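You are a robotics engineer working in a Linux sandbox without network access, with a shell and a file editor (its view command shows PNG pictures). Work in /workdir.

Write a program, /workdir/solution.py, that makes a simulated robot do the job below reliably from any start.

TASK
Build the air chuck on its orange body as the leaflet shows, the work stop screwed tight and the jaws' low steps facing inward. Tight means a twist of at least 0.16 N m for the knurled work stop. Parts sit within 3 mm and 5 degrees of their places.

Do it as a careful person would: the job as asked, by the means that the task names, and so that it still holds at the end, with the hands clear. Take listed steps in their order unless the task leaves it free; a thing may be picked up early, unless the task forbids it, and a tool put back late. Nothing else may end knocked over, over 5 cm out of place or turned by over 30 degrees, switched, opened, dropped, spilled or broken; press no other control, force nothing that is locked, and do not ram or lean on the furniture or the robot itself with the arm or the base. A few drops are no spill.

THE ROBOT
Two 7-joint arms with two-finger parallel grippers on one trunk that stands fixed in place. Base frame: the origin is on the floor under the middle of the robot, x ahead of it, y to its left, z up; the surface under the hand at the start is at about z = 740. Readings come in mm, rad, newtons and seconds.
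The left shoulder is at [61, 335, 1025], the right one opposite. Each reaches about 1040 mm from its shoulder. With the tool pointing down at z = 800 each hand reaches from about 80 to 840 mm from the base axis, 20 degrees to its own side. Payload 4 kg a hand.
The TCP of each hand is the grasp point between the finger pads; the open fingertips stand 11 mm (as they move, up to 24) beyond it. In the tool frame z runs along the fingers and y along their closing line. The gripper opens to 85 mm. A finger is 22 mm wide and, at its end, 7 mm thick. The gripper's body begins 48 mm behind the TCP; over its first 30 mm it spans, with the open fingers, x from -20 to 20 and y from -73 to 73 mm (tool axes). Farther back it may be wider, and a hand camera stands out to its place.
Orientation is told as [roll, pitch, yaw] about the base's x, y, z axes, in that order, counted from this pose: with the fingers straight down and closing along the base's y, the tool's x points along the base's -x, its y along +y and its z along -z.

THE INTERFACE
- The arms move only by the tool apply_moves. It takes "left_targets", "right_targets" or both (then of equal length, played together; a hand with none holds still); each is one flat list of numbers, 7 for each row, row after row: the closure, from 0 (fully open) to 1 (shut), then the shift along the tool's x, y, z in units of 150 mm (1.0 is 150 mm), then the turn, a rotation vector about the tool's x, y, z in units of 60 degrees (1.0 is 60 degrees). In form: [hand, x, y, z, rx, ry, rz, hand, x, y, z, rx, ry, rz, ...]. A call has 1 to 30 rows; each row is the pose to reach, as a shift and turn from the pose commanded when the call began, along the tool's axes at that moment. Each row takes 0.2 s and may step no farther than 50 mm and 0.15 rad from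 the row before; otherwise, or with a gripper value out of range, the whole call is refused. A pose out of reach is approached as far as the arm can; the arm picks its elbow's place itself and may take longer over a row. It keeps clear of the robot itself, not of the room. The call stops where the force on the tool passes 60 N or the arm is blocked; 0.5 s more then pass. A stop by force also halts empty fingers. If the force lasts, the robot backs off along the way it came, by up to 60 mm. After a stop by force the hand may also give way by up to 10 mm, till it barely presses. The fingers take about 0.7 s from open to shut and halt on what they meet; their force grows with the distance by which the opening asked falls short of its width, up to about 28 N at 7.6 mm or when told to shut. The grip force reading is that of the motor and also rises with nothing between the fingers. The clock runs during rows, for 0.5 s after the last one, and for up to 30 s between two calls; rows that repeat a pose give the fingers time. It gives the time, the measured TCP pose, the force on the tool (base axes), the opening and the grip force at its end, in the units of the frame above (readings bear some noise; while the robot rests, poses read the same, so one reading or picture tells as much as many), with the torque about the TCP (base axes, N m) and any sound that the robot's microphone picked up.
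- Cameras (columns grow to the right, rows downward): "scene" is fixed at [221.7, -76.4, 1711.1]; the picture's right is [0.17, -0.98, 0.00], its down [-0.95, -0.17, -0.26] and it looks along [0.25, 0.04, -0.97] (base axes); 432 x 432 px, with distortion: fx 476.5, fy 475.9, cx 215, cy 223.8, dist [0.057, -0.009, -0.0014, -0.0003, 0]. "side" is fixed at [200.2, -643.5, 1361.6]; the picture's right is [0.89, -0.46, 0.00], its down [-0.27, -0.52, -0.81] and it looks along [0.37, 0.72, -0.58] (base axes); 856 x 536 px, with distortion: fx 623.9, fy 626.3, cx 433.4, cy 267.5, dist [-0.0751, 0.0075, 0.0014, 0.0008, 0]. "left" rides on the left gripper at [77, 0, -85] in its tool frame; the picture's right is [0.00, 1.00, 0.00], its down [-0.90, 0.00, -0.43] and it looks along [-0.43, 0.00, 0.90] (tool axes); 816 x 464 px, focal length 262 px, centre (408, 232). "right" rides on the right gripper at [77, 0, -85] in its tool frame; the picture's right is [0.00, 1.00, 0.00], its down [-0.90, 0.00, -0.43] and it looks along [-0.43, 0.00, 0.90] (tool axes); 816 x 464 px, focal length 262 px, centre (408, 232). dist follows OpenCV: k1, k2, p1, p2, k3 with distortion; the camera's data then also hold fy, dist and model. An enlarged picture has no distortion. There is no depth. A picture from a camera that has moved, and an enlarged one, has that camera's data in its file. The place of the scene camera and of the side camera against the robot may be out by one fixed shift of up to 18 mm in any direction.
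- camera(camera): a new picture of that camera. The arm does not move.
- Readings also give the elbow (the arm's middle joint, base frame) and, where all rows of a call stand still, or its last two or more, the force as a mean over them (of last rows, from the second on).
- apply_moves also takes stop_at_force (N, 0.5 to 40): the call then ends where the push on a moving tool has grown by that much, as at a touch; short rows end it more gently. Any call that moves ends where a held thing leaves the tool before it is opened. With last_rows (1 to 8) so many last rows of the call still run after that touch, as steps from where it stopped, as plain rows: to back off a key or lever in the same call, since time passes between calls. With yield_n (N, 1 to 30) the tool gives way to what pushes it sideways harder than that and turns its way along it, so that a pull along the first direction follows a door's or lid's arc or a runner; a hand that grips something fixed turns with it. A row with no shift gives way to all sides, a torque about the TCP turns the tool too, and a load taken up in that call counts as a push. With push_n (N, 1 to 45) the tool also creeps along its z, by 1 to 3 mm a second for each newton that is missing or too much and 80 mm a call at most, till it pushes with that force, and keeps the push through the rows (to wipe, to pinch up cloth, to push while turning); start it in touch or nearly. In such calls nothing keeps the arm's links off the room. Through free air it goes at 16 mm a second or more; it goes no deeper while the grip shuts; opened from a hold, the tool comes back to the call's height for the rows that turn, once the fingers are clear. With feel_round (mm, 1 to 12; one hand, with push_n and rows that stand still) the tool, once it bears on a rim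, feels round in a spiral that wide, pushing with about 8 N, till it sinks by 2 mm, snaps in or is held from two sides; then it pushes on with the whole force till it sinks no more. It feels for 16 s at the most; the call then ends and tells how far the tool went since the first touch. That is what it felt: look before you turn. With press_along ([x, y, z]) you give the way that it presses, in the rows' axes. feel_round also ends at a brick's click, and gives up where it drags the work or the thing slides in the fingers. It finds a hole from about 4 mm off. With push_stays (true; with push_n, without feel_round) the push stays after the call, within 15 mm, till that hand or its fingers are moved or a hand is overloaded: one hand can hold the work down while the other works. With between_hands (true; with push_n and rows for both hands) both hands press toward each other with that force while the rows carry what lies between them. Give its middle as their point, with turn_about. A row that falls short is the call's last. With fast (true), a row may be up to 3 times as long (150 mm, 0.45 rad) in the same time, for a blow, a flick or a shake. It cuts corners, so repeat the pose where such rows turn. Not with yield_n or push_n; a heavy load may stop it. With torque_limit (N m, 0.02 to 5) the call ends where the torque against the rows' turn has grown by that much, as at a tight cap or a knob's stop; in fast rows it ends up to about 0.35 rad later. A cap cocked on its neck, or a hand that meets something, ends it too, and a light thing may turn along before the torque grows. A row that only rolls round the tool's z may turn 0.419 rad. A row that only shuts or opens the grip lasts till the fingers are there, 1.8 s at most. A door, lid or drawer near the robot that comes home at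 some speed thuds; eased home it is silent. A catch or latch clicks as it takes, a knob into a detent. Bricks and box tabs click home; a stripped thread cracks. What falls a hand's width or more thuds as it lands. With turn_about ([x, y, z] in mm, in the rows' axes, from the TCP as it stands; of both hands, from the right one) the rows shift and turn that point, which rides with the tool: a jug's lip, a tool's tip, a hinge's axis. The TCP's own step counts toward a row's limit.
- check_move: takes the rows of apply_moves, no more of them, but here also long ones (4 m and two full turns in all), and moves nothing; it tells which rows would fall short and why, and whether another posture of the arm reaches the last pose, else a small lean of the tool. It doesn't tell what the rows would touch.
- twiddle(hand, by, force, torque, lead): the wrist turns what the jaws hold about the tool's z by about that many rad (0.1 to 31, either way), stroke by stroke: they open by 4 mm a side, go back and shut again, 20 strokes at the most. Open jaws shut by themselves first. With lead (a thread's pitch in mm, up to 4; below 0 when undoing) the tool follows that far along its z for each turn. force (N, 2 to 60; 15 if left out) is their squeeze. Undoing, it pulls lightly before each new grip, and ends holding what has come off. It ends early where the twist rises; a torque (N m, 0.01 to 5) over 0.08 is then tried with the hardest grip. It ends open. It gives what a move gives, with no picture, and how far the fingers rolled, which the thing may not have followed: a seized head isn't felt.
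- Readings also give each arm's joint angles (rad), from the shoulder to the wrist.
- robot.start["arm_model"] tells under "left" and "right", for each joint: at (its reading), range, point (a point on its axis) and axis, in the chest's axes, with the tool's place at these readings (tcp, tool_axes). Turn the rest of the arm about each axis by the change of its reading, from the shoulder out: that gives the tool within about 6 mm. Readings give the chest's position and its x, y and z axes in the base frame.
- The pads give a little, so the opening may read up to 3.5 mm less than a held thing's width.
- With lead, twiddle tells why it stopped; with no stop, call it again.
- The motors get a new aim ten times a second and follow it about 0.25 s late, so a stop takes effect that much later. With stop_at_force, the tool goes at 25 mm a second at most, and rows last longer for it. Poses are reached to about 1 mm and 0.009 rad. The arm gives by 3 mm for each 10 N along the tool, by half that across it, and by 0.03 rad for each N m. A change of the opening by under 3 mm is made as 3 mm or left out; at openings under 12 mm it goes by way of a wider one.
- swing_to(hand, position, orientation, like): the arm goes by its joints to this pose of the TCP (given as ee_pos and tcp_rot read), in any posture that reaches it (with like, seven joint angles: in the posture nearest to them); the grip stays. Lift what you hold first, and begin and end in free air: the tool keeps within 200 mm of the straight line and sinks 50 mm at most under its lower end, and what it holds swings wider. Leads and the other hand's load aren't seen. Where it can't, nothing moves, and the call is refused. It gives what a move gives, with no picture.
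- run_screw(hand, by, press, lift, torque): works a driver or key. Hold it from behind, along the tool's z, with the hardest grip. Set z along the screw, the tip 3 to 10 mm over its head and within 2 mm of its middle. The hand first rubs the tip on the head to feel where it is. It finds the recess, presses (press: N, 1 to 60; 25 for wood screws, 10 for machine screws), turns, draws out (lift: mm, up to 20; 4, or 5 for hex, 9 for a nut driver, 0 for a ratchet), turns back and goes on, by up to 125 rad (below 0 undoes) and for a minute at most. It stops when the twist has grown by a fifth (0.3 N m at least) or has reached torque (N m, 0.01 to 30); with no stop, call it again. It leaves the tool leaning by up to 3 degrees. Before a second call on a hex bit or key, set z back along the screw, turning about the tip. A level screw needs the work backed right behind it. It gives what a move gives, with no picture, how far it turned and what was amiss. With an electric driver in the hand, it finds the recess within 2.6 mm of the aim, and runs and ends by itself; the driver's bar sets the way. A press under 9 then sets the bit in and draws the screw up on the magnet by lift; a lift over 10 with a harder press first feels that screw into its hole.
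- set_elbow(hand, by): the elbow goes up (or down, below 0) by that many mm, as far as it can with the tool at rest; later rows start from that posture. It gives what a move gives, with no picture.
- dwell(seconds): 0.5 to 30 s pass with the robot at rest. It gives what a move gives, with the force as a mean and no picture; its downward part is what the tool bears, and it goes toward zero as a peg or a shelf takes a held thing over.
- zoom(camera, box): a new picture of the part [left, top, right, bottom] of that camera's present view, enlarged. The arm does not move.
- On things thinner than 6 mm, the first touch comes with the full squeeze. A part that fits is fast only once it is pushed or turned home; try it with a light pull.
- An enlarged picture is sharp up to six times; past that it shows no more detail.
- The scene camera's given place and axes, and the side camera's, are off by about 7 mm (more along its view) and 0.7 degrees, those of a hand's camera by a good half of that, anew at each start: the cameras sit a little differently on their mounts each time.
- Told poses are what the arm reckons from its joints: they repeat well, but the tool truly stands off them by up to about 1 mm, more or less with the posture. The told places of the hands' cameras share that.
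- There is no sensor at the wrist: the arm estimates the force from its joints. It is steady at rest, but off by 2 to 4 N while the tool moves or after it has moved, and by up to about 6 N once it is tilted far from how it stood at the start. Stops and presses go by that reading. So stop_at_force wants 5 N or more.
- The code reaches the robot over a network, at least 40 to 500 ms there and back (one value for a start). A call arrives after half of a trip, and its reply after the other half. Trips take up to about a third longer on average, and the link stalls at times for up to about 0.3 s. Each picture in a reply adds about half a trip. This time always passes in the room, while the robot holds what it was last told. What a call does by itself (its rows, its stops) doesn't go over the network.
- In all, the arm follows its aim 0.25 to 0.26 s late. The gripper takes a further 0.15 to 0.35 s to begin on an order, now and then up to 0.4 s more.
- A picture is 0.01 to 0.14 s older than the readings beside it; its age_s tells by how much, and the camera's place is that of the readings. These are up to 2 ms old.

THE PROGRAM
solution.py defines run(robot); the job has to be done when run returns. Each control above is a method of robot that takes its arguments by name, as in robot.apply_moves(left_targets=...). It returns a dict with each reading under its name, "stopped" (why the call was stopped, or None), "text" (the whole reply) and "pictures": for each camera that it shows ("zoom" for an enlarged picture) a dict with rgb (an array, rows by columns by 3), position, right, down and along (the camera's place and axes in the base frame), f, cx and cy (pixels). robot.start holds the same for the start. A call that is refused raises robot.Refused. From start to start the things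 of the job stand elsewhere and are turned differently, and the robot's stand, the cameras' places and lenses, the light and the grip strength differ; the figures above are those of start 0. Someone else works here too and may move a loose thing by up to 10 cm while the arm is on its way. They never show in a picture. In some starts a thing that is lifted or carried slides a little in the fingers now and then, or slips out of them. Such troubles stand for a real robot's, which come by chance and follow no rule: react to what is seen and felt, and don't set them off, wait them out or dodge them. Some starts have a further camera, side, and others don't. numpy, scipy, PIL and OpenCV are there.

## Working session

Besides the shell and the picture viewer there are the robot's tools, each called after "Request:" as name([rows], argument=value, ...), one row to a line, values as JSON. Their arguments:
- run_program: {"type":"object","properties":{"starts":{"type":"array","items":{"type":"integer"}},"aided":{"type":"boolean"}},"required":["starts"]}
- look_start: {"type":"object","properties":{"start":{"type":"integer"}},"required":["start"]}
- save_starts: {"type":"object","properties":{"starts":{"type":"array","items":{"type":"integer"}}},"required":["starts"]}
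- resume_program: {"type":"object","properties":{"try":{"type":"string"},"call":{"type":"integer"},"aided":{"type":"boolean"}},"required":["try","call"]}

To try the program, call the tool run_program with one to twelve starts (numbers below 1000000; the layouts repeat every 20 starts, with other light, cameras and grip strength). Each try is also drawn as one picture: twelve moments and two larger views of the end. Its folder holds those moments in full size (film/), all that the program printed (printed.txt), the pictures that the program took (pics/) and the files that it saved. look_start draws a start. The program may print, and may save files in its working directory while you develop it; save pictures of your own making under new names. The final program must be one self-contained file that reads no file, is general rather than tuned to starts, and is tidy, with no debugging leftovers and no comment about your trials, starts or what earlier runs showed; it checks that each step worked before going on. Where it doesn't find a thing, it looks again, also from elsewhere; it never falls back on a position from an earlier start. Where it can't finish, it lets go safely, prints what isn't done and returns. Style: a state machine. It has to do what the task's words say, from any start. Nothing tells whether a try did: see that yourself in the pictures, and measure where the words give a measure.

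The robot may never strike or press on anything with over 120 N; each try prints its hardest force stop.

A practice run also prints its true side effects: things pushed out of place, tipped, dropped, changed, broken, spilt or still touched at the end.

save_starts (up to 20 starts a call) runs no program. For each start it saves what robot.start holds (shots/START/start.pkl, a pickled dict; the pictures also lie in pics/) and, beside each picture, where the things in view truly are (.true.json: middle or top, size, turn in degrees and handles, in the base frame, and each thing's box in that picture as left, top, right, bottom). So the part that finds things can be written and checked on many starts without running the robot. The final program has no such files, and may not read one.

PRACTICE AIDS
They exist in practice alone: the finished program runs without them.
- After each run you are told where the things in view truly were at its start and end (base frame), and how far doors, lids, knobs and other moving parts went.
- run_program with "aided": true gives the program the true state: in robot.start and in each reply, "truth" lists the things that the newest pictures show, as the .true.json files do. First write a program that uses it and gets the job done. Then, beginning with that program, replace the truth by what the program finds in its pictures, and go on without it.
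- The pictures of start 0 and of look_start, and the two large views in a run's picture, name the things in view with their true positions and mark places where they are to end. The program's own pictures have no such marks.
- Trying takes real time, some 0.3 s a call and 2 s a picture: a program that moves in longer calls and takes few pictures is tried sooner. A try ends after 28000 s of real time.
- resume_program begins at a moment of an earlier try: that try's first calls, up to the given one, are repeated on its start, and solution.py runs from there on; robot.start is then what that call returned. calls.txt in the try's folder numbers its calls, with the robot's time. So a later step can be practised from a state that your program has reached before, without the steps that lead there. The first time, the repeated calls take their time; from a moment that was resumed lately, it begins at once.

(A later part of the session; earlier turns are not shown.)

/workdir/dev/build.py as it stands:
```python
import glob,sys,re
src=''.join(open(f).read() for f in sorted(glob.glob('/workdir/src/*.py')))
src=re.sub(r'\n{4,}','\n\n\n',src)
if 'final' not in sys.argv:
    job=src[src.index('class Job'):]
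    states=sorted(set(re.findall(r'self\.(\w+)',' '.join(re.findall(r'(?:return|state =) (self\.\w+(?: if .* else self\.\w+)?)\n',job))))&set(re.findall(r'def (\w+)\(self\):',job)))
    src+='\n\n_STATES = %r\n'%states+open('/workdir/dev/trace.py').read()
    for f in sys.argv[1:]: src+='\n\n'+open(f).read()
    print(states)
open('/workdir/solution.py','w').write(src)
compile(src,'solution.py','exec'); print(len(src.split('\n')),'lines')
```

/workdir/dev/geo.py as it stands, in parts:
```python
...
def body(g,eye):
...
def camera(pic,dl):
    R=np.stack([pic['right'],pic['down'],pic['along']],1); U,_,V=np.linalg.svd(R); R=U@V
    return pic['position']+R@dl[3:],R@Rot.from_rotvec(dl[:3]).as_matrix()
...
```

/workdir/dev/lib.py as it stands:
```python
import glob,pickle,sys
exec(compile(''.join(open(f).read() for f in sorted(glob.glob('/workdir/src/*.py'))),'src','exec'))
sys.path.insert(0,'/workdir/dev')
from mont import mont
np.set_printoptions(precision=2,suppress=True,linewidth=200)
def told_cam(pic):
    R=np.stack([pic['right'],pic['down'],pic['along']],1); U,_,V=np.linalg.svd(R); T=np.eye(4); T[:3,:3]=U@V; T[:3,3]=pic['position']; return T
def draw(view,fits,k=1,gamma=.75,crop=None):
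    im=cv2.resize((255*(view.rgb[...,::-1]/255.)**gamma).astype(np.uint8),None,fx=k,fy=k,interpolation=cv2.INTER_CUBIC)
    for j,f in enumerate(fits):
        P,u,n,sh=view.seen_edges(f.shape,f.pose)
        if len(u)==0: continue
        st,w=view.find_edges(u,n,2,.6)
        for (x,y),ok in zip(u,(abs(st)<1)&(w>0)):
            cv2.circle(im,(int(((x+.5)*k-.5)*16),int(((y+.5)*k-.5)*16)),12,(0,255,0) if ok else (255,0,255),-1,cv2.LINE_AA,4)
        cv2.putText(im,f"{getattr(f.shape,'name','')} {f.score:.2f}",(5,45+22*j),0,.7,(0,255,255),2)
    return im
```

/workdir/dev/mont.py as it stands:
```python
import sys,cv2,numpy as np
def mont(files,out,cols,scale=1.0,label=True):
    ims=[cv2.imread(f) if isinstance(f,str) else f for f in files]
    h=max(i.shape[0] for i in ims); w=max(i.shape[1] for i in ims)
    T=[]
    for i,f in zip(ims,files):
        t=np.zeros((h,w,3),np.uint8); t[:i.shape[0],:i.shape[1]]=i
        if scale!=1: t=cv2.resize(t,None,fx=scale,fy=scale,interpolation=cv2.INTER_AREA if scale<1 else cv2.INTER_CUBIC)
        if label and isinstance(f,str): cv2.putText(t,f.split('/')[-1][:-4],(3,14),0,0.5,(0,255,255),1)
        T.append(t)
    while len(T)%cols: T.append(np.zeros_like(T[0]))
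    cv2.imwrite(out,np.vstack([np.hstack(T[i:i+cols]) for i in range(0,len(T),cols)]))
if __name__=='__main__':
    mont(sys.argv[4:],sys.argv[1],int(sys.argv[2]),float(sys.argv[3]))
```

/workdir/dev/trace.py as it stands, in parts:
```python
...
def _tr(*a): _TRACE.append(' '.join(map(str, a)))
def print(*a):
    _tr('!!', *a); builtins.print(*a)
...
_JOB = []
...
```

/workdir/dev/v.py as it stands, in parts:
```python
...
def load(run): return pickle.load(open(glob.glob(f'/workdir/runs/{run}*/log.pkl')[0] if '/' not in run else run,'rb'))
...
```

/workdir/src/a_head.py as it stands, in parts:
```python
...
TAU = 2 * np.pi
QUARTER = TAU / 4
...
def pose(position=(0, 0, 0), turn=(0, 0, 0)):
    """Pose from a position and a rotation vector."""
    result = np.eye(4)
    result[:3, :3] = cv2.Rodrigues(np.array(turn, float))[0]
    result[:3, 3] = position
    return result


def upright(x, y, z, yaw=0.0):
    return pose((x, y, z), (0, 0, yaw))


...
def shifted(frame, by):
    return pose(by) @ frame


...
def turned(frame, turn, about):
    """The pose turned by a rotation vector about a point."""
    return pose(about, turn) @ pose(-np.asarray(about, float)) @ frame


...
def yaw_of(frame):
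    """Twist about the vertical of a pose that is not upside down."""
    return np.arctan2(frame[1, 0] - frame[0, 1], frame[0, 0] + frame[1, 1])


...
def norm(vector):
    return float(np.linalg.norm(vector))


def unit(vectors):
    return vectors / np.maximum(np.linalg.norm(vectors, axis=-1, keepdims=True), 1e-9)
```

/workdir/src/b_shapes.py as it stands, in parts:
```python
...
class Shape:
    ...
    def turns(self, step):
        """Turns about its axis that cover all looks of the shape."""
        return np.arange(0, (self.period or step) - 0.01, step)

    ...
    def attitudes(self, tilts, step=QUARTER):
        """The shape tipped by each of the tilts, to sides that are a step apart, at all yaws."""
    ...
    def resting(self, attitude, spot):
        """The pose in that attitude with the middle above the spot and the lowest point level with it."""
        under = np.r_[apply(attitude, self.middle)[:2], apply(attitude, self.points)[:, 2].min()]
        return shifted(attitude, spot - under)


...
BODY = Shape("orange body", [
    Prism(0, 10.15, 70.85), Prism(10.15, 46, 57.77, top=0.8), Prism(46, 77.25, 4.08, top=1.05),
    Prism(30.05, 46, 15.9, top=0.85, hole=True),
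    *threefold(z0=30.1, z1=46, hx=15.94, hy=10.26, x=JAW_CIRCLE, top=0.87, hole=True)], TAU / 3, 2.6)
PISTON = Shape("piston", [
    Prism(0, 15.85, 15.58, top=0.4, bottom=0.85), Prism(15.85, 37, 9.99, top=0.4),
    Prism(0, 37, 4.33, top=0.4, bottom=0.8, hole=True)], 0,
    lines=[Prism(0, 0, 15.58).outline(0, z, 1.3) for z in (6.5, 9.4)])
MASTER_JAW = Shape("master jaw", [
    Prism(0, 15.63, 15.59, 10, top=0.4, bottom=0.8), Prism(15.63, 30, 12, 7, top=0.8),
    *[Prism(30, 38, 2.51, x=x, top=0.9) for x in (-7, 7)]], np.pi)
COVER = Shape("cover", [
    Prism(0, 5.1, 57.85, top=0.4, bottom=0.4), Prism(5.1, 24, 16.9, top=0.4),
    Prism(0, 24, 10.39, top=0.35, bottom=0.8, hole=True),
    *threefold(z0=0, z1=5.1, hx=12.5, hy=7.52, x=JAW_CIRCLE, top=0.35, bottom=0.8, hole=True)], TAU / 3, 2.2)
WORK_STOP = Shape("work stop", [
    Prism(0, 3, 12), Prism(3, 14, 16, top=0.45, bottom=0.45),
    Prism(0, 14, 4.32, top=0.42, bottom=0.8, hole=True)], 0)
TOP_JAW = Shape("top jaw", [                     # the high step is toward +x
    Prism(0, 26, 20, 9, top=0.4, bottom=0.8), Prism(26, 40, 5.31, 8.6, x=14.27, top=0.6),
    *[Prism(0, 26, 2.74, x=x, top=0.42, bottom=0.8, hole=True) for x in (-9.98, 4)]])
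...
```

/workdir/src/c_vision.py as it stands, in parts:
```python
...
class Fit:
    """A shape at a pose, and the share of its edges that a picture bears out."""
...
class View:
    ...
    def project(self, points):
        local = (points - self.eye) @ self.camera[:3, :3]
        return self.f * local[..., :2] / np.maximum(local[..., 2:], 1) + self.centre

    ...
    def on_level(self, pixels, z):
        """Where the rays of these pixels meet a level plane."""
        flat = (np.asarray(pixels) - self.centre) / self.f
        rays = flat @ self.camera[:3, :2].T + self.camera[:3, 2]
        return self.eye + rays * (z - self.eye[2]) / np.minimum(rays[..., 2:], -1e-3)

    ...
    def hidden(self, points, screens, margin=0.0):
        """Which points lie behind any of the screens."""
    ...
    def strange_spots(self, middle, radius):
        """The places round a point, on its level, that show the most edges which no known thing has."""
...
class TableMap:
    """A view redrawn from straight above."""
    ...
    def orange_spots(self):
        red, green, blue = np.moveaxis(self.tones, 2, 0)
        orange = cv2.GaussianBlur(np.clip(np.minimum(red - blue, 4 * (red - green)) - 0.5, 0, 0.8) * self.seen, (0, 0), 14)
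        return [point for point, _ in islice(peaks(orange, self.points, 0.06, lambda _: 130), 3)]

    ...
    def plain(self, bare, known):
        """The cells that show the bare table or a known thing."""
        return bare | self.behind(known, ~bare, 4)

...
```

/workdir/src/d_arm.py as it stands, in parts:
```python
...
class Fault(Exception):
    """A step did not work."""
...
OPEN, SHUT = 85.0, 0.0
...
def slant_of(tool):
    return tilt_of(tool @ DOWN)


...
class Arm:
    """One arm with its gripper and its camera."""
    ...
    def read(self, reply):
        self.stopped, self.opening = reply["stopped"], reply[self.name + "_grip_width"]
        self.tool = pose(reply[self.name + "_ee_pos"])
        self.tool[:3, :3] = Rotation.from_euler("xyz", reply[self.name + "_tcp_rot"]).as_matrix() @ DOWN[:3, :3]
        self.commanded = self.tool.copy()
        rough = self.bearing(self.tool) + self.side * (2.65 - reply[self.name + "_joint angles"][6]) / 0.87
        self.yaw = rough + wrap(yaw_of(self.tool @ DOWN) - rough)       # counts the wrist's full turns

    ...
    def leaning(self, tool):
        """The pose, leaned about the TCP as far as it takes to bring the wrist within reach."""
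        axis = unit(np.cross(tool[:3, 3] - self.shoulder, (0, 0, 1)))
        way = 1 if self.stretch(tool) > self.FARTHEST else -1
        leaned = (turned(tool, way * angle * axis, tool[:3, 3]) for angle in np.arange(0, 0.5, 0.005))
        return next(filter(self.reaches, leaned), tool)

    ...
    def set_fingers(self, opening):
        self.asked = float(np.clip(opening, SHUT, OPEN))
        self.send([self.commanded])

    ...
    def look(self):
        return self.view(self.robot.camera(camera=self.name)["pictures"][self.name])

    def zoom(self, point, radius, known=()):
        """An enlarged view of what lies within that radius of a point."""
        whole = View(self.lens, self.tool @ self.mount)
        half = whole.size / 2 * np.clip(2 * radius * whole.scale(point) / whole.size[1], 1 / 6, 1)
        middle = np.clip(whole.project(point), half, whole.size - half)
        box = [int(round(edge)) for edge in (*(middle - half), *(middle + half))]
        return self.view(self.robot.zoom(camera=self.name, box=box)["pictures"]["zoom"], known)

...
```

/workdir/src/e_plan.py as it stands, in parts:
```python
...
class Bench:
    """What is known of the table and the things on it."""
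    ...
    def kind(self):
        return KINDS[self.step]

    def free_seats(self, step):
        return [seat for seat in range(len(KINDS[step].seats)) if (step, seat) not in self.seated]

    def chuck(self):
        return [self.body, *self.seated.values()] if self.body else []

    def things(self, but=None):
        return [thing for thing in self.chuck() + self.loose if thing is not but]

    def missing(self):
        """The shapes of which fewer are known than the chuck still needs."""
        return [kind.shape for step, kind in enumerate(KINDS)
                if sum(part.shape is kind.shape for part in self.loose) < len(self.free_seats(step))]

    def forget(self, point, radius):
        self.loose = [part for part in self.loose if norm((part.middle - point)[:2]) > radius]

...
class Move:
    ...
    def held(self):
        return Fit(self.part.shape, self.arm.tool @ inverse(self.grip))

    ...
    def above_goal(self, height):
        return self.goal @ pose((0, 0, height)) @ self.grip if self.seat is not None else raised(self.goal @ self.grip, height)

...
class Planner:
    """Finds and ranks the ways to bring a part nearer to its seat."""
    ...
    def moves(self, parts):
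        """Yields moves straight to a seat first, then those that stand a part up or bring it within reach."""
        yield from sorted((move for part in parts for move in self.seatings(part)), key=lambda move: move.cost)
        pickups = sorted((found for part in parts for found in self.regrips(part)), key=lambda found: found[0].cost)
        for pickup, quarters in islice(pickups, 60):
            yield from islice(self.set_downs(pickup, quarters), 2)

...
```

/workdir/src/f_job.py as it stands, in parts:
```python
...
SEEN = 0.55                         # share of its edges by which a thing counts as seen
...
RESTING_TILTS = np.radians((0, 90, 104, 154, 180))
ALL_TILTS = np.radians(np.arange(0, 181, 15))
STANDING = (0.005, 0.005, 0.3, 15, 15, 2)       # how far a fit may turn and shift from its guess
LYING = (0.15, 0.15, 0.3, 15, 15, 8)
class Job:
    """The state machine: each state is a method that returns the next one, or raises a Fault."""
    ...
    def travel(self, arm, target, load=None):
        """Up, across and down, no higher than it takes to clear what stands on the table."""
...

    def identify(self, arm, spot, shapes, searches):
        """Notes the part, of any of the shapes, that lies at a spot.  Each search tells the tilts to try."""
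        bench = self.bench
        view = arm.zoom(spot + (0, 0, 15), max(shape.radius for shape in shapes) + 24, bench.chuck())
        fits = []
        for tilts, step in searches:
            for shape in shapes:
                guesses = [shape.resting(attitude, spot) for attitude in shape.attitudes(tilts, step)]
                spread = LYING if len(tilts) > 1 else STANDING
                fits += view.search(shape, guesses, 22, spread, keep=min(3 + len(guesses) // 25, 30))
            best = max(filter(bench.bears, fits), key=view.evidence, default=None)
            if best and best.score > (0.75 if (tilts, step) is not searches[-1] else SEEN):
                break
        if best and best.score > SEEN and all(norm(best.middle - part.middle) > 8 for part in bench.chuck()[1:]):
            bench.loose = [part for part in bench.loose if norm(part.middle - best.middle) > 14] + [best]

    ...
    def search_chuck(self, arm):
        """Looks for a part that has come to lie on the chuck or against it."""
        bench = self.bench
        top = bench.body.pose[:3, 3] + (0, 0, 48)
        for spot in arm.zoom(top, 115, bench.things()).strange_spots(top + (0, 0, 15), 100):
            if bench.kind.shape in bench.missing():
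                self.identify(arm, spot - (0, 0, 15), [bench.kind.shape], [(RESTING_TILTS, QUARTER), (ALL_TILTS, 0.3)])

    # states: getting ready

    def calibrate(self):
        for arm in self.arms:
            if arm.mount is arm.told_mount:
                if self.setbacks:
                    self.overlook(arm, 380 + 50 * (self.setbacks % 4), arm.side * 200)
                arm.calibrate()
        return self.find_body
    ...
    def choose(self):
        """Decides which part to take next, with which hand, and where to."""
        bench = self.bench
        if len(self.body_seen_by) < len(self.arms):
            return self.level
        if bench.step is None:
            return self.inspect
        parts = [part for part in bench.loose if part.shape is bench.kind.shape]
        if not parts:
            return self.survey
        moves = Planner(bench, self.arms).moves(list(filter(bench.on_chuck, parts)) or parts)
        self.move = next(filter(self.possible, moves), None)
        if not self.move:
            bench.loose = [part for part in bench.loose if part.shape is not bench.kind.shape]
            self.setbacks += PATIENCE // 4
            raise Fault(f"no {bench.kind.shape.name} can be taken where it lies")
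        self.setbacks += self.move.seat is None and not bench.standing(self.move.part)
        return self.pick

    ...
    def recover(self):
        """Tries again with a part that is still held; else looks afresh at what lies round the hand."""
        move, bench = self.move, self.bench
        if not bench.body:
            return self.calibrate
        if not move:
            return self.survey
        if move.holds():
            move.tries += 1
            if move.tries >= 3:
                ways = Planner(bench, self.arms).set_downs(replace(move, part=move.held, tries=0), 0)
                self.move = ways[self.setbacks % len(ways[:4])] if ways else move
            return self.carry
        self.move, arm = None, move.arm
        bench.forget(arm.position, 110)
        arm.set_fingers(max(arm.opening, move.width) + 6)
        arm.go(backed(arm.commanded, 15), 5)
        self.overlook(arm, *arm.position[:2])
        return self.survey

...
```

```bash
cd /workdir && python3 - <<'EOF'
s=open('src/f_job.py').read()
a=s.index('    def identify'); b=s.index('    # states: getting ready')
s=s[:a]+'''    def identify(self, arm, spot, standing, fallen):
        """Notes the part at a spot: one of the shapes that may stand there, or of those that may lie there anyhow."""
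        def search(shape, tilts, step, spread):
            guesses = [shape.resting(attitude, spot) for attitude in shape.attitudes(tilts, step)]
            return filter(bench.bears, view.search(shape, guesses, 22, spread, keep=min(3 + len(guesses) // 25, 30)))

        bench = self.bench
        view = arm.zoom(spot + (0, 0, 15), max(shape.radius for shape in standing + fallen) + 24, bench.chuck())
        fits = [fit for shape in standing for fit in search(shape, [0], QUARTER, STANDING)]
        for tilts, step in ((RESTING_TILTS, QUARTER), (ALL_TILTS, 0.3)):
            fits += [fit for shape in fallen for fit in search(shape, tilts, step, LYING)]
            best = max(fits, key=view.evidence, default=None)
            if best and best.score > 0.75:
                break
        if best and best.score > SEEN and all(norm(best.middle - part.middle) > 8 for part in bench.seated.values()
                                              if part.shape is best.shape):
            bench.loose = [part for part in bench.loose if norm(part.middle - best.middle) > 14] + [best]

    def search_table(self, arm):
        bench, chart = self.bench, TableMap(arm.look(), self.bench.table, 15)
        bare = chart.bare(bench.body.middle)
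        blots = chart.blots(chart.plain(bare, bench.things()))
        for spot, radius in sorted(blots, key=lambda blot: norm(blot[0] - bench.body.middle)):
            foot = chart.view.on_level(chart.view.project(spot), bench.table)
            if bench.missing() and not chart.view.hidden(foot[None], bench.loose, 4)[0]:
                shapes = [COVER] if radius > 30 else [PISTON, MASTER_JAW, WORK_STOP, TOP_JAW]
                fallen = [shape for shape in shapes if self.setbacks and shape in bench.missing()]
                self.identify(arm, np.r_[spot[:2], bench.table], shapes, fallen)
        bench.plain |= chart.plain(bare, bench.things())

    def search_chuck(self, arm):
        """Looks for a part that has come to lie on the chuck or against it."""
        bench = self.bench
        top = bench.body.pose[:3, 3] + (0, 0, 48)
        for spot in arm.zoom(top, 115, bench.things()).strange_spots(top + (0, 0, 15), 100):
            if bench.kind.shape in bench.missing():
                self.identify(arm, spot - (0, 0, 15), [], [bench.kind.shape])

'''+s[b:]
s=s.replace('''        if not move:
            return self.survey
''','''        if not move:
            return self.choose
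''')
open('src/f_job.py','w').write(s)
EOF
cat > dev/t9.py <<'EOF'
"""offline planning over the saved layouts"""
from lib import *
import json,time
NAMES={'chuck piston':PISTON,'master jaw':MASTER_JAW,'chuck cover':COVER,'knurled work stop':WORK_STOP,'stepped top jaw':TOP_JAW}
class R: pass
def scene(n):
    d=pickle.load(open(f'shots/{n}/start.pkl','rb')); r=R(); r.start=d; d.setdefault('stopped',None)
    arms=[Arm(r,'left'),Arm(r,'right')]; b=Bench(); th={}
    for f in glob.glob(f'shots/{n}/pics/*.true.json'):
        for t in json.load(open(f))['things']:
            if t['name'] in NAMES: th[tuple(t['centre'])]=t
    b.loose=[Fit(NAMES[t['name']],upright(*c[:2],740,np.radians(t['yaw']))) for c,t in th.items()]
    views=[a.view(d['pictures'][a.name]) for a in arms]; fs=[]
    for v in views:
        for p in TableMap(v,740,40).orange_spots(): fs.append(v.search(BODY,[upright(*p[:2],740,a) for a in BODY.turns(.2)],30,[.005,.005,.3,20,20,10])[0])
    f=max(fs,key=lambda f:f.score); b.body=Fit(BODY,upright(*f.pose[:2,3],740,yaw_of(f.pose)))
    for v in views:
        m=TableMap(v,740,15); b.plain|=m.plain(m.bare(b.body.middle),b.things())
    return arms,b
if __name__=='__main__':
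  for n in map(int,sys.argv[1:]):
    arms,b=scene(n); out=[]; t0=time.time()
    while b.step is not None and len(out)<14:
        parts=[p for p in b.loose if p.shape is b.kind.shape]
        m=next(Planner(b,arms).moves(parts),None)
        if m is None: out.append('NONE '+b.kind.shape.name+str(len(parts))); break
        out.append('%s%s%s c%.1f m%.1f'%(m.arm.name[0],m.part.shape.name[0].upper(),'' if m.seat is not None else '->%s sl%.0f'%(m.goal[:2,3].round(),np.degrees(slant_of(m.grasp))),m.cost,m.margin))
        b.forget(m.part.middle,1)
        if m.seat is None: b.loose.append(Fit(m.part.shape,m.goal))
        else: b.seated[b.step,m.seat]=Fit(m.part.shape,m.goal)
    print(n,b.body.pose[:2,3].round(),' | '.join(out),'%.0fs'%(time.time()-t0))
EOF
(python3 dev/t9.py 0 1 2 3 4 5 6 7 8 9 > tmp/a.txt 2>&1 & python3 dev/t9.py 10 11 12 13 14 15 16 17 18 19 > tmp/b.txt 2>&1; wait); cat tmp/a.txt tmp/b.txt
```

```text
0 [532.  29.] rP c4.8 m6.0 | rM c5.2 m6.0 | rM c5.3 m6.0 | rM c5.8 m6.0 | lC c6.0 m6.0 | lW c5.1 m6.0 | rT c2.5 m6.0 | rT c3.0 m6.0 | rT c3.3 m6.0 2s
1 [534.  24.] rP c4.7 m6.0 | rM c5.1 m6.0 | lM c5.3 m6.0 | rM c5.8 m6.0 | lC c5.8 m6.0 | rW c5.2 m6.0 | lT c2.3 m6.0 | lT c2.6 m6.0 | rT c2.7 m6.0 3s
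2 [583. -23.] lP c5.3 m6.0 | rM c5.1 m6.0 | rM c5.2 m6.0 | lM c5.3 m6.0 | lC c5.9 m6.0 | lW c4.9 m6.0 | rT c2.5 m6.0 | rT c4.7 m6.0 | rT c5.5 m6.0 2s
3 [542.  29.] lP c4.6 m6.0 | lM c5.4 m6.0 | rM c5.5 m6.0 | rM c6.1 m6.0 | lC c6.0 m6.0 | lW c5.1 m6.0 | lT c2.3 m6.0 | rT c2.5 m6.0 | lT c2.5 m6.0 3s
4 [483.  29.] lP c4.9 m6.0 | rM c5.2 m6.0 | rM c5.7 m6.0 | rM c11.1 m6.0 | lC c5.7 m6.0 | lW c4.8 m6.0 | rT c2.5 m6.0 | rT c3.1 m6.0 | lT c8.7 m6.0 3s
5 [ 584. -117.] rP c5.1 m6.0 | rM c5.1 m6.0 | rM c5.4 m6.0 | rM c5.7 m6.0 | rC c6.7 m6.0 | rW c4.7 m6.0 | rT c2.5 m6.0 | rT c2.6 m6.0 | rT c3.1 m6.0 3s
6 [586. -73.] lP c5.1 m6.0 | rM c5.3 m6.0 | rM c6.1 m6.0 | rM c6.5 m6.0 | lC c6.0 m6.0 | rW c4.7 m6.0 | lT c2.3 m6.0 | rT c2.7 m6.0 | rT c5.9 m6.0 1s
7 [534.  26.] lP c5.2 m6.0 | rM c5.3 m6.0 | rM c5.7 m6.0 | rM c5.9 m6.0 | lC c5.7 m6.0 | lW c5.4 m6.0 | lT c2.4 m6.0 | lT c2.7 m6.0 | rT c3.2 m6.0 2s
8 [489.  82.] lP c5.2 m6.0 | lM c5.3 m6.0 | lM c5.3 m6.0 | lM c6.3 m6.0 | lC c5.7 m6.0 | lW c5.1 m6.0 | rT c2.5 m6.0 | lT c2.8 m6.0 | lT c4.2 m6.0 2s
9 [533. -66.] rP c4.8 m6.0 | rM c5.2 m6.0 | rM c5.8 m6.0 | rM c10.6 m6.0 | rC c5.6 m6.0 | lW c5.1 m6.0 | rT c2.3 m6.0 | rT c3.1 m6.0 | rT c3.1 m6.0 3s
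10 [541.  82.] rP c4.7 m6.0 | rM c5.4 m6.0 | rM c5.6 m6.0 | rM c5.6 m6.0 | lC c5.7 m6.0 | lW c4.9 m6.0 | rT c2.5 m6.0 | rT c2.5 m6.0 | lT c3.2 m6.0 2s
11 [582.  33.] rP c4.7 m6.0 | lM c5.2 m6.0 | lM c5.3 m6.0 | rM c8.1 m6.0 | lC c5.8 m6.0 | rW c4.7 m6.0 | rT c2.7 m6.0 | rT c2.8 m6.0 | lT c5.3 m6.0 1s
12 [532. -17.] rP c4.8 m6.0 | rM c5.2 m6.0 | rM c5.4 m6.0 | rM c6.2 m6.0 | lC c5.7 m6.0 | lW c4.9 m6.0 | rT c2.6 m6.0 | lT c2.7 m6.0 | lT c3.0 m6.0 1s
13 [582. -19.] rP c5.0 m6.0 | rM c5.3 m6.0 | lM c5.4 m6.0 | rM c6.1 m6.0 | rC c5.6 m6.0 | lW c5.1 m6.0 | rT c2.5 m6.0 | rT c2.6 m6.0 | rT c5.3 m6.0 2s
14 [532.  82.] lP c4.9 m6.0 | lM c5.5 m6.0 | rM c5.5 m6.0 | rM c5.7 m6.0 | lC c5.9 m6.0 | lW c4.9 m6.0 | lT c2.2 m6.0 | rT c2.3 m6.0 | rT c2.6 m6.0 2s
15 [530. -20.] rP c4.7 m6.0 | lM c5.1 m6.0 | rM c5.4 m6.0 | rM c9.9 m2.0 | lC c5.6 m6.0 | rW c5.0 m6.0 | lT c2.4 m6.0 | rT c3.2 m6.0 | rT c3.3 m6.0 3s
16 [529.  88.] lP c4.7 m6.0 | rM c5.3 m6.0 | rM c5.5 m6.0 | lM c10.2 m6.0 | lC c5.9 m6.0 | lW c5.1 m6.0 | rT c2.4 m6.0 | rT c2.8 m6.0 | rT c3.2 m6.0 1s
17 [535.  31.] lP c5.2 m6.0 | lM c5.2 m6.0 | rM c5.5 m6.0 | rM c5.9 m6.0 | lC c5.7 m6.0 | lW c4.8 m6.0 | rT c2.3 m6.0 | rT c2.5 m6.0 | lT c2.7 m6.0 2s
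18 [536. -74.] lP c5.1 m6.0 | rM c5.1 m6.0 | rM c5.4 m6.0 | rM c5.5 m6.0 | lC c5.8 m6.0 | rW c5.3 m6.0 | lT c2.4 m6.0 | rT c3.1 m6.0 | rT c3.5 m6.0 1s
19 [630.  33.] lP c4.7 m6.0 | rM c5.7 m6.0 | rM c6.5 m6.0 | rM->[510. -65.] sl8 c1.5 m6.0 | lM c6.1 m6.0 | lC c6.0 m6.0 | lW c5.1 m6.0 | lT c2.7 m6.0 | rT c2.8 m6.0 | rT->[540. -80.] sl15 c1.8 m6.0 | lT c3.3 m6.0 7s
```

```bash
cd /workdir && sed -i 's/self.setbacks += self.move.seat is None and not bench.standing(self.move.part)/self.setbacks += self.move.seat is None/' src/f_job.py && python3 dev/build.py
```

```text
['aim', 'calibrate', 'carry', 'check', 'choose', 'find_body', 'finish', 'give_up', 'insert', 'inspect', 'level', 'pick', 'recover', 'release', 'screw', 'set_down', 'survey']
1516 lines
```

Request:
run_program(starts=[0,19])

```text
start 0: the program ran to its end; ended at 528 s after 222 calls; force stops 0; side effects: none; picture: runs/010_start0/film.png
truly, at the start (base frame, mm): chuck piston middle [417.0, -101.0, 759.0], turned -8.0 degrees; chuck cover middle [602.0, 246.0, 752.0], turned -31.0 degrees; master jaw middle [601.0, -169.0, 759.0], turned 72.0 degrees; stepped top jaw middle [522.0, -147.0, 760.0], turned -177.0 degrees; master jaw middle [396.0, -39.0, 759.0], turned 113.0 degrees; stepped top jaw middle [477.0, -244.0, 760.0], turned -156.0 degrees; master jaw middle [622.0, -58.0, 759.0], turned -107.0 degrees; stepped top jaw middle [525.0, -301.0, 760.0], turned -57.0 degrees; knurled work stop middle [378.0, 233.0, 747.0], turned -164.0 degrees; blue plug middle [491.0, -507.0, 748.0], turned 0.0 degrees; green plug middle [443.0, -507.0, 748.0], turned 0.0 degrees; orange plug middle [395.0, -507.0, 748.0], turned 0.0 degrees; air chuck leaflet middle [808.0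, 37.0, 873.0], turned -89.0 degrees
truly, at the end (base frame, mm): chuck piston middle [535.0, 30.0, 788.0], turned -7.0 degrees; chuck cover middle [535.0, 30.0, 798.0], turned -90.0 degrees; master jaw middle [516.0, -3.0, 789.0], turned 60.0 degrees; stepped top jaw middle [514.0, -5.0, 820.0], turned -120.0 degrees; master jaw middle [516.0, 63.0, 789.0], turned 120.0 degrees; stepped top jaw middle [515.0, 66.0, 820.0], turned 120.0 degrees; master jaw middle [573.0, 31.0, 789.0], turned -180.0 degrees; stepped top jaw middle [576.0, 30.0, 820.0], turned 0.0 degrees; knurled work stop middle [535.0, 30.0, 817.0], turned 37.0 degrees; soft jaw pack middle [415.0, 472.0, 750.0], turned -4.0 degrees; orange plug middle [395.0, -507.0, 748.0], turned 0.0 degrees; green plug middle [443.0, -507.0, 748.0], turned 0.0 degrees; blue plug middle [491.0, -507.0, 748.0], turned 0.0 degrees; brown sample mailer right inner wall middle [400.0, 571.0, 741.0], turned to 0.0 degrees (shut 90.0, open 0.0); brown sample mailer right wall top middle [400.0, 604.0, 741.0], turned to 0.0 degrees (shut 90.0, open 0.0); brown sample mailer right outer wall middle [400.0, 638.0, 741.0], turned to -0.0 degrees (shut 90.0, open 0.0)
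truly, parts that move: brown sample mailer right inner wall turns from 90 (shut) to 0 (open) degrees: 0 at the start, 0 to 0 on the way, 0 at the end; brown sample mailer right wall top turns from 90 (shut) to 0 (open) degrees: 0 at the start, 0 to 0 on the way, 0 at the end; brown sample mailer right outer wall turns from 90 (shut) to 0 (open) degrees: -0 at the start, -0 to -0 on the way, -0 at the end; brown sample mailer right front ear turns from 90 (shut) to 0 (open) degrees: -0 at the start, -0 to -0 on the way, -0 at the end; brown sample mailer right back ear turns from 90 (shut) to 0 (open) degrees: 0 at the start, 0 to 0 on the way, 0 at the end; brown sample mailer right lid wing turns from 90 (shut) to 0 (open) degrees: 0 at the start, 0 to 0 on the way, 0 at the end
The chuck is built: all parts are in their places and the work stop is tight.

start 19: the program ran to its end; ended at 590 s after 263 calls; force stops 0; side effects: none; picture: runs/010_start19/film.png
truly, at the start (base frame, mm): chuck piston middle [505.0, 11.0, 759.0], turned 18.0 degrees; chuck cover middle [657.0, 246.0, 752.0], turned -34.0 degrees; master jaw middle [651.0, -283.0, 759.0], turned 84.0 degrees; stepped top jaw middle [451.0, -133.0, 760.0], turned 104.0 degrees; master jaw middle [507.0, -182.0, 759.0], turned 101.0 degrees; stepped top jaw middle [730.0, -64.0, 760.0], turned -110.0 degrees; master jaw middle [765.0, -140.0, 759.0], turned -121.0 degrees; stepped top jaw middle [602.0, -80.0, 760.0], turned 40.0 degrees; knurled work stop middle [497.0, 246.0, 747.0], turned -91.0 degrees; orange plug middle [495.0, -508.0, 748.0], turned 0.0 degrees; green plug middle [543.0, -508.0, 748.0], turned 0.0 degrees; blue plug middle [591.0, -508.0,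 748.0], turned 0.0 degrees
truly, at the end (base frame, mm): chuck piston middle [635.0, 30.0, 788.0], turned 18.0 degrees; chuck cover middle [635.0, 30.0, 798.0], turned -90.0 degrees; master jaw middle [616.0, 63.0, 789.0], turned 120.0 degrees; stepped top jaw middle [615.0, 65.0, 820.0], turned 120.0 degrees; master jaw middle [616.0, -3.0, 789.0], turned 60.0 degrees; stepped top jaw middle [676.0, 30.0, 820.0], turned 0.0 degrees; master jaw middle [673.0, 30.0, 789.0], turned 0.0 degrees; stepped top jaw middle [614.0, -6.0, 820.0], turned -120.0 degrees; knurled work stop middle [635.0, 30.0, 817.0], turned 109.0 degrees; soft jaw pack middle [515.0, 472.0, 750.0], turned -4.0 degrees; orange plug middle [495.0, -508.0, 748.0], turned 0.0 degrees; green plug middle [543.0, -508.0, 748.0], turned 0.0 degrees; brown sample mailer right inner wall middle [500.0, 571.0, 741.0], turned to 0.0 degrees (shut 90.0, open 0.0); blue plug middle [591.0, -508.0, 748.0], turned 0.0 degrees; brown sample mailer right wall top middle [500.0, 604.0, 741.0], turned to 0.0 degrees (shut 90.0, open 0.0); brown sample mailer right front ear middle [414.0, 647.0, 741.0], turned to -0.0 degrees (shut 90.0, open 0.0)
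truly, parts that move: brown sample mailer right inner wall turns from 90 (shut) to 0 (open) degrees: 0 at the start, 0 to 0 on the way, 0 at the end; brown sample mailer right wall top turns from 90 (shut) to 0 (open) degrees: 0 at the start, 0 to 0 on the way, 0 at the end; brown sample mailer right front ear turns from 90 (shut) to 0 (open) degrees: -0 at the start, -0 to -0 on the way, -0 at the end; brown sample mailer right outer wall turns from 90 (shut) to 0 (open) degrees: -0 at the start, -0 to -0 on the way, -0 at the end; brown sample mailer right back ear turns from 90 (shut) to 0 (open) degrees: 0 at the start, 0 to 0 on the way, 0 at the end
The chuck is built: all parts are in their places and the work stop is tight.
```

```bash
cd /workdir && cat > dev/s.py <<'EOF'
"""summary of traces: s.py RUNPREFIX"""
import sys,glob,re
for d in sorted(glob.glob(f'/workdir/runs/{sys.argv[1]}*')):
    try: L=open(d+'/trace.txt').read().split('\n')
    except OSError: continue
    st=''; part=''; out=[]; gaps=[]; miss=[]; low=[]; cpu=0
    for l in L:
        if l.startswith('=='):
            st=l.split()[1]; cpu=l.split()[-1]
            if st=='pick': part=re.sub(r"[(),']",'',l[8:l.index('cost')-1]).strip(); info=l[l.index('cost'):l.index("')")]
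            if st=='pick' and 'slants 0 0' not in l: out.append('    pick %s %s'%(part,info))
        elif l.startswith('!!') and 'is built' not in l: out.append('  '+l[:150]+' ['+part+']')
        elif 'hold' in l[:12]:
            v=[float(x) for x in re.findall(r'-?\d+\.?\d*',l)]
            if 'False' in l or max(map(abs,v[:3]))>1.6 or max(map(abs,v[3:]))>2.5: out.append('    %s %s'%(part,' '.join(l.split())))
        elif 'gap' in l[:10] and st=='insert':
            v=[float(x) for x in re.findall(r'-?\d+\.?\d*',l)]; gaps.append(v[0]-(7.3 if 'stop' in part else 0)); miss.append(max(map(abs,v[1:])))
        elif 'strokes' in l: out.append('    tw '+l[l.index("['"):][:130])
        elif 'sound' in l or 'heard' in l or 'thud' in l: out.append('    '+st+' '+l[l.index("['"):][:130])
        elif l.startswith('      #') and st in('pick','check','inspect','level','calibrate'):
            m=re.search(r'#(\d+) (.*?) (\d\.\d\d)',l)
            if float(m[3])<.7: low.append('%s#%s %s %s'%(st,m[1],m[2],m[3]))
    print(d.split('/')[-1],'OK' if any('is built' in l for l in L) else 'FAIL','cpu',cpu,'gaps %.1f..%.1f miss %.1f'%(min(gaps+[0]),max(gaps+[0]),max(miss+[0])),low)
    for o in out:
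        if '-q' not in sys.argv or o.startswith('  !!'): print(o)
EOF
python3 dev/s.py 010
```

```text
010_start0 OK cpu 30 gaps -0.7..0.2 miss 0.4 []
    right master jaw 1 hold True shift [-0.3 -0.08 4.06] turn [ 0.08 0.29 -0.27]
    tw ['fingers rolled: 14.137', 'strokes: 6']
    tw ['fingers rolled: 14.137', 'strokes: 6']
    tw ['fingers rolled: 5.411', 'strokes: 4', 'stopped: the twist at the wrist rose to the torque asked for']
    right top jaw 1 hold True shift [ 0.42 -0.05 4.64] turn [ 0.04 2.56 -0.29]
010_start19 OK cpu 43 gaps -0.7..0.1 miss 0.5 []
    pick right master jaw None cost 2.0 margin 6.0 w 14 slants 15 15
    tw ['fingers rolled: 13.439', 'strokes: 5']
    tw ['fingers rolled: 14.486', 'strokes: 6']
    tw ['fingers rolled: 5.742', 'strokes: 5', 'stopped: the twist at the wrist rose to the torque asked for']
    pick right top jaw None cost 1.4 margin 6.0 w 18 slants 8 8
```

View /workdir/runs/010_start0/film.png

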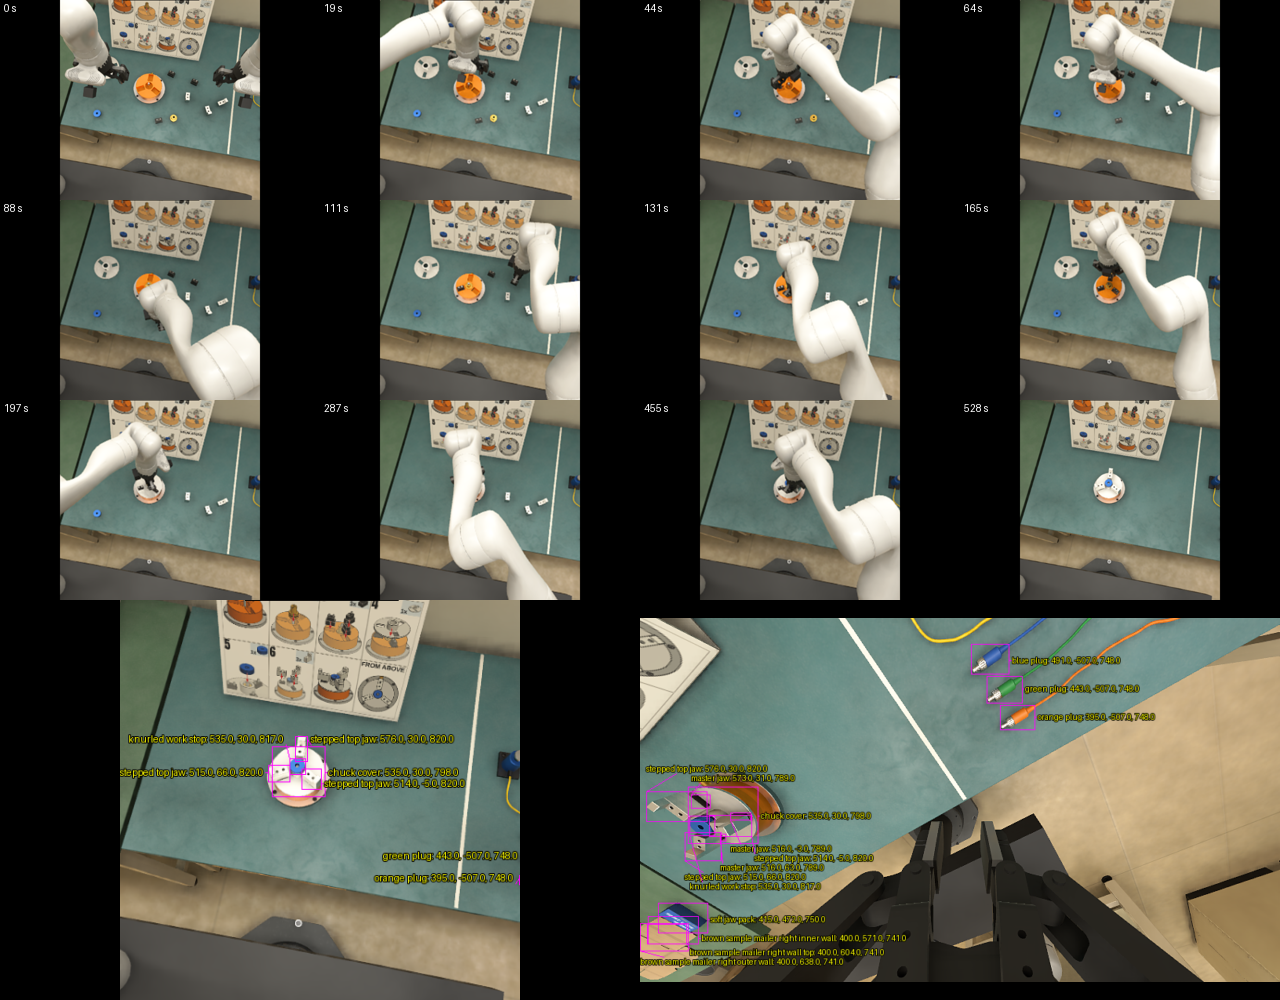

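```bash
cd /workdir && cat > dev/drop.py <<'EOF'
# ---- development hook: drops every part once
_RNG = [None]; _DROPPED = {}
PATIENCE = 90
_CHUCK_SHARE = 0.35
_carry = Job.carry
def carry(self):
    move, arm, b = self.move, self.move.arm, self.bench
    if _RNG[0] is None: _RNG[0] = np.random.default_rng(int(abs(self.robot.start['left_ee_pos'][0]) * 10))
    rng = _RNG[0]; key = (b.step, len(b.free_seats(b.step)))
    if move.seat is None or key in _DROPPED: return _carry(self)
    _DROPPED[key] = 1
    on = rng.random() < _CHUCK_SHARE
    if on:
        t = shifted(move.above_goal(b.table + max(b.kind.hover, 80) - move.goal[2, 3]), np.r_[rng.normal(0, 14, 2), 0]); a = rng.uniform(0, .25)
    else:
        toward = b.body.middle - move.part.middle; toward[2] = 0
        t = shifted(move.grasp, unit(toward) * rng.uniform(0, max(0, norm(toward) - 100)) + (0, 0, 60)); a = rng.uniform(.3, .75) * (.4 if move.part.shape is COVER else 1)
        if move.part.shape is WORK_STOP: a = rng.uniform(.7, .9)
    d = rng.uniform(0, TAU)
    t = arm.leaning(turned(t, a * np.array([np.cos(d), np.sin(d), 0]), t[:3, 3]))
    try: self.travel(arm, t, move.held)
    except Fault: pass
    arm.set_fingers(move.width + 14); arm.set_fingers(SHUT if False else move.width + 14)
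    _tr('!! DROPPED', move.part.shape.name, 'over chuck' if on else 'over table', 'tilt %.0f' % np.degrees(a), move.held.middle)
    raise Fault('dropped on purpose')
Job.carry = carry
_camera_look = Arm.look
def look(self):
    r = self.robot.camera(camera=self.name)
    if _DROPPED:
        b = _JOB[0].bench
        for t in r.get('truth') or []:
            if b.step is not None and b.kind.shape.name in t['name'] and (t.get('tilt', 0) > 2 or t['centre'][2] > b.table + 25) and all(norm(np.array(t['centre']) - p.middle) > 5 for p in b.seated.values()):
                _tr('!!   truth', t['name'], t['centre'], 'tilt', t.get('tilt'), 'yaw', t.get('yaw'))
    return self.view(r['pictures'][self.name])
Arm.look = look
EOF
python3 dev/build.py dev/drop.py
```

```text
['aim', 'calibrate', 'carry', 'check', 'choose', 'find_body', 'finish', 'give_up', 'insert', 'inspect', 'level', 'pick', 'recover', 'release', 'screw', 'set_down', 'survey']
1554 lines
```

Request:
run_program(starts=[1,2], aided=true)

```text
start 1: the program ran to its end; ended at 2519 s after 575 calls; force stops 0; side effects: none; picture: runs/011_start1/film.png
truly, at the start (base frame, mm): chuck piston middle [412.0, 97.0, 759.0], turned 13.0 degrees; chuck cover middle [473.0, 228.0, 752.0], turned 17.0 degrees; master jaw middle [412.0, 11.0, 759.0], turned 65.0 degrees; stepped top jaw middle [357.0, 49.0, 760.0], turned -35.0 degrees; master jaw middle [534.0, -249.0, 759.0], turned 98.0 degrees; stepped top jaw middle [411.0, -96.0, 760.0], turned -131.0 degrees; master jaw middle [656.0, 127.0, 759.0], turned 38.0 degrees; stepped top jaw middle [487.0, -128.0, 760.0], turned 161.0 degrees; knurled work stop middle [362.0, 234.0, 747.0], turned 84.0 degrees; soft jaw pack middle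 [415.0, 472.0, 750.0], turned -4.0 degrees; air chuck leaflet middle [813.0, 41.0, 873.0], turned -91.0 degrees; brown sample mailer right inner wall middle [400.0, 571.0, 741.0], turned to 0.0 degrees (shut 90.0, open 0.0)
truly, at the end (base frame, mm): chuck piston middle [535.0, 30.0, 788.0], turned -56.0 degrees; chuck cover middle [535.0, 30.0, 798.0], turned 30.0 degrees; master jaw middle [516.0, -3.0, 789.0], turned -120.0 degrees; stepped top jaw middle [357.0, 49.0, 760.0], turned -35.0 degrees; master jaw middle [516.0, 63.0, 789.0], turned -59.0 degrees; stepped top jaw middle [411.0, -96.0, 760.0], turned -131.0 degrees; master jaw middle [573.0, 30.0, 789.0], turned 0.0 degrees; stepped top jaw middle [487.0, -128.0, 760.0], turned 161.0 degrees; knurled work stop middle [628.0, -91.0, 747.0], turned -58.0 degrees; soft jaw pack middle [415.0, 472.0, 750.0], turned -4.0 degrees; brown sample mailer right inner wall middle [400.0, 571.0, 741.0], turned to 0.0 degrees (shut 90.0, open 0.0); air chuck leaflet middle [813.0, 41.0, 873.0], turned -91.0 degrees; brown sample mailer right wall top middle [400.0, 604.0, 741.0], turned to 0.0 degrees (shut 90.0, open 0.0); brown sample mailer right outer wall middle [400.0, 638.0, 741.0], turned to -0.0 degrees (shut 90.0, open 0.0); brown sample mailer right back ear middle [485.0, 647.0, 741.0], turned to 0.0 degrees (shut 90.0, open 0.0); brown sample mailer right front ear middle [314.0, 647.0, 741.0], turned to -0.0 degrees (shut 90.0, open 0.0)
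truly, parts that move: brown sample mailer right inner wall turns from 90 (shut) to 0 (open) degrees: 0 at the start, 0 to 0 on the way, 0 at the end; brown sample mailer right wall top turns from 90 (shut) to 0 (open) degrees: 0 at the start, 0 to 0 on the way, 0 at the end; brown sample mailer right outer wall turns from 90 (shut) to 0 (open) degrees: -0 at the start, -0 to -0 on the way, -0 at the end; brown sample mailer right front ear turns from 90 (shut) to 0 (open) degrees: -0 at the start, -0 to -0 on the way, -0 at the end; brown sample mailer right back ear turns from 90 (shut) to 0 (open) degrees: 0 at the start, 0 to 0 on the way, 0 at the end; brown sample mailer right lid wing turns from 90 (shut) to 0 (open) degrees: 0 at the start, 0 to 0 on the way, 0 at the end
Setback in carry: dropped on purpose
Setback in carry: dropped on purpose
Setback in carry: dropped on purpose
Setback in choose: no master jaw can be taken where it lies
Setback in choose: no master jaw can be taken where it lies
Setback in pick: the master jaw is no longer where it was
Setback in pick: the master jaw is no longer where it was
Setback in choose: no master jaw can be taken where it lies
Setback in pick: the master jaw is no longer where it was
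Setback in pick: the master jaw is no longer where it was
Setback in carry: dropped on purpose
Setback in insert: the master jaw does not go in
Setback in carry: dropped on purpose
Setback in carry: dropped on purpose
Not done. Still to be put in or made fast: 1 x work stop, 3 x top jaw

start 2: the program ran to its end; ended at 2709 s after 1229 calls; force stops 0; side effects: none; picture: runs/011_start2/film.png
truly, at the start (base frame, mm): chuck piston middle [435.0, 238.0, 759.0], turned -9.0 degrees; chuck cover middle [626.0, 219.0, 752.0], turned 154.0 degrees; master jaw middle [506.0, -120.0, 759.0], turned -96.0 degrees; stepped top jaw middle [545.0, -185.0, 760.0], turned 161.0 degrees; master jaw middle [491.0, -71.0, 759.0], turned 157.0 degrees; stepped top jaw middle [589.0, -347.0, 760.0], turned 8.0 degrees; master jaw middle [469.0, 30.0, 759.0], turned -53.0 degrees; stepped top jaw middle [700.0, -61.0, 760.0], turned -164.0 degrees; knurled work stop middle [431.0, 86.0, 747.0], turned 97.0 degrees; soft jaw pack middle [465.0, 422.0, 750.0], turned -4.0 degrees; brown sample mailer right inner wall middle [450.0, 521.0, 741.0], turned to 0.0 degrees (shut 90.0, open 0.0); brown sample mailer right wall top middle [450.0, 554.0, 741.0], turned to 0.0 degrees (shut 90.0, open 0.0); brown sample mailer right outer wall middle [450.0, 588.0, 741.0], turned to -0.0 degrees (shut 90.0, open 0.0)
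truly, at the end (base frame, mm): chuck piston middle [585.0, -20.0, 788.0], turned -32.0 degrees; chuck cover middle [585.0, -20.0, 798.0], turned 150.0 degrees; master jaw middle [566.0, -53.0, 789.0], turned -120.0 degrees; stepped top jaw middle [545.0, -185.0, 760.0], turned 161.0 degrees; master jaw middle [566.0, 13.0, 789.0], turned -60.0 degrees; stepped top jaw middle [589.0, -347.0, 760.0], turned 8.0 degrees; master jaw middle [623.0, -20.0, 789.0], turned -180.0 degrees; stepped top jaw middle [728.0, -104.0, 749.0], turned -102.0 degrees; knurled work stop middle [494.0, 145.0, 747.0], turned -60.0 degrees; orange plug middle [445.0, -558.0, 748.0], turned 0.0 degrees; green plug middle [493.0, -558.0, 748.0], turned 0.0 degrees; soft jaw pack middle [465.0, 422.0, 750.0], turned -4.0 degrees; blue plug middle [541.0, -558.0, 748.0], turned 0.0 degrees; air chuck leaflet middle [854.0, 7.0, 873.0], turned -95.0 degrees; brown sample mailer right inner wall middle [450.0, 521.0, 741.0], turned to 0.0 degrees (shut 90.0, open 0.0)
truly, parts that move: brown sample mailer right inner wall turns from 90 (shut) to 0 (open) degrees: 0 at the start, 0 to 0 on the way, 0 at the end; brown sample mailer right wall top turns from 90 (shut) to 0 (open) degrees: 0 at the start, 0 to 0 on the way, 0 at the end; brown sample mailer right outer wall turns from 90 (shut) to 0 (open) degrees: -0 at the start, -0 to -0 on the way, -0 at the end; brown sample mailer right front ear turns from 90 (shut) to 0 (open) degrees: -0 at the start, -0 to -0 on the way, -0 at the end; brown sample mailer right back ear turns from 90 (shut) to 0 (open) degrees: 0 at the start, 0 to 0 on the way, 0 at the end; brown sample mailer right lid wing turns from 90 (shut) to 0 (open) degrees: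 0 at the start, 0 to 0 on the way, 0 at the end
Setback in carry: dropped on purpose
Setback in carry: dropped on purpose
Setback in carry: dropped on purpose
Setback in carry: dropped on purpose
Setback in carry: dropped on purpose
Setback in carry: dropped on purpose
Setback in recover: the left arm stopped short: out of reach
Setback in survey: the left arm stopped short: out of reach
Setback in survey: the left arm stopped short: out of reach
Setback in pick: the left arm stopped short: out of reach
Setback in recover: the left arm stopped short: out of reach
Setback in pick: the left arm stopped short: out of reach
Setback in recover: the left arm stopped short: out of reach
Setback in pick: the left arm stopped short: out of reach
Setback in recover: the left arm stopped short: out of reach
Setback in pick: the left arm stopped short: out of reach
Setback in recover: the left arm stopped short: out of reach
Setback in pick: the work stop is no longer where it was
Not done. Still to be put in or made fast: 1 x work stop, 3 x top jaw
```

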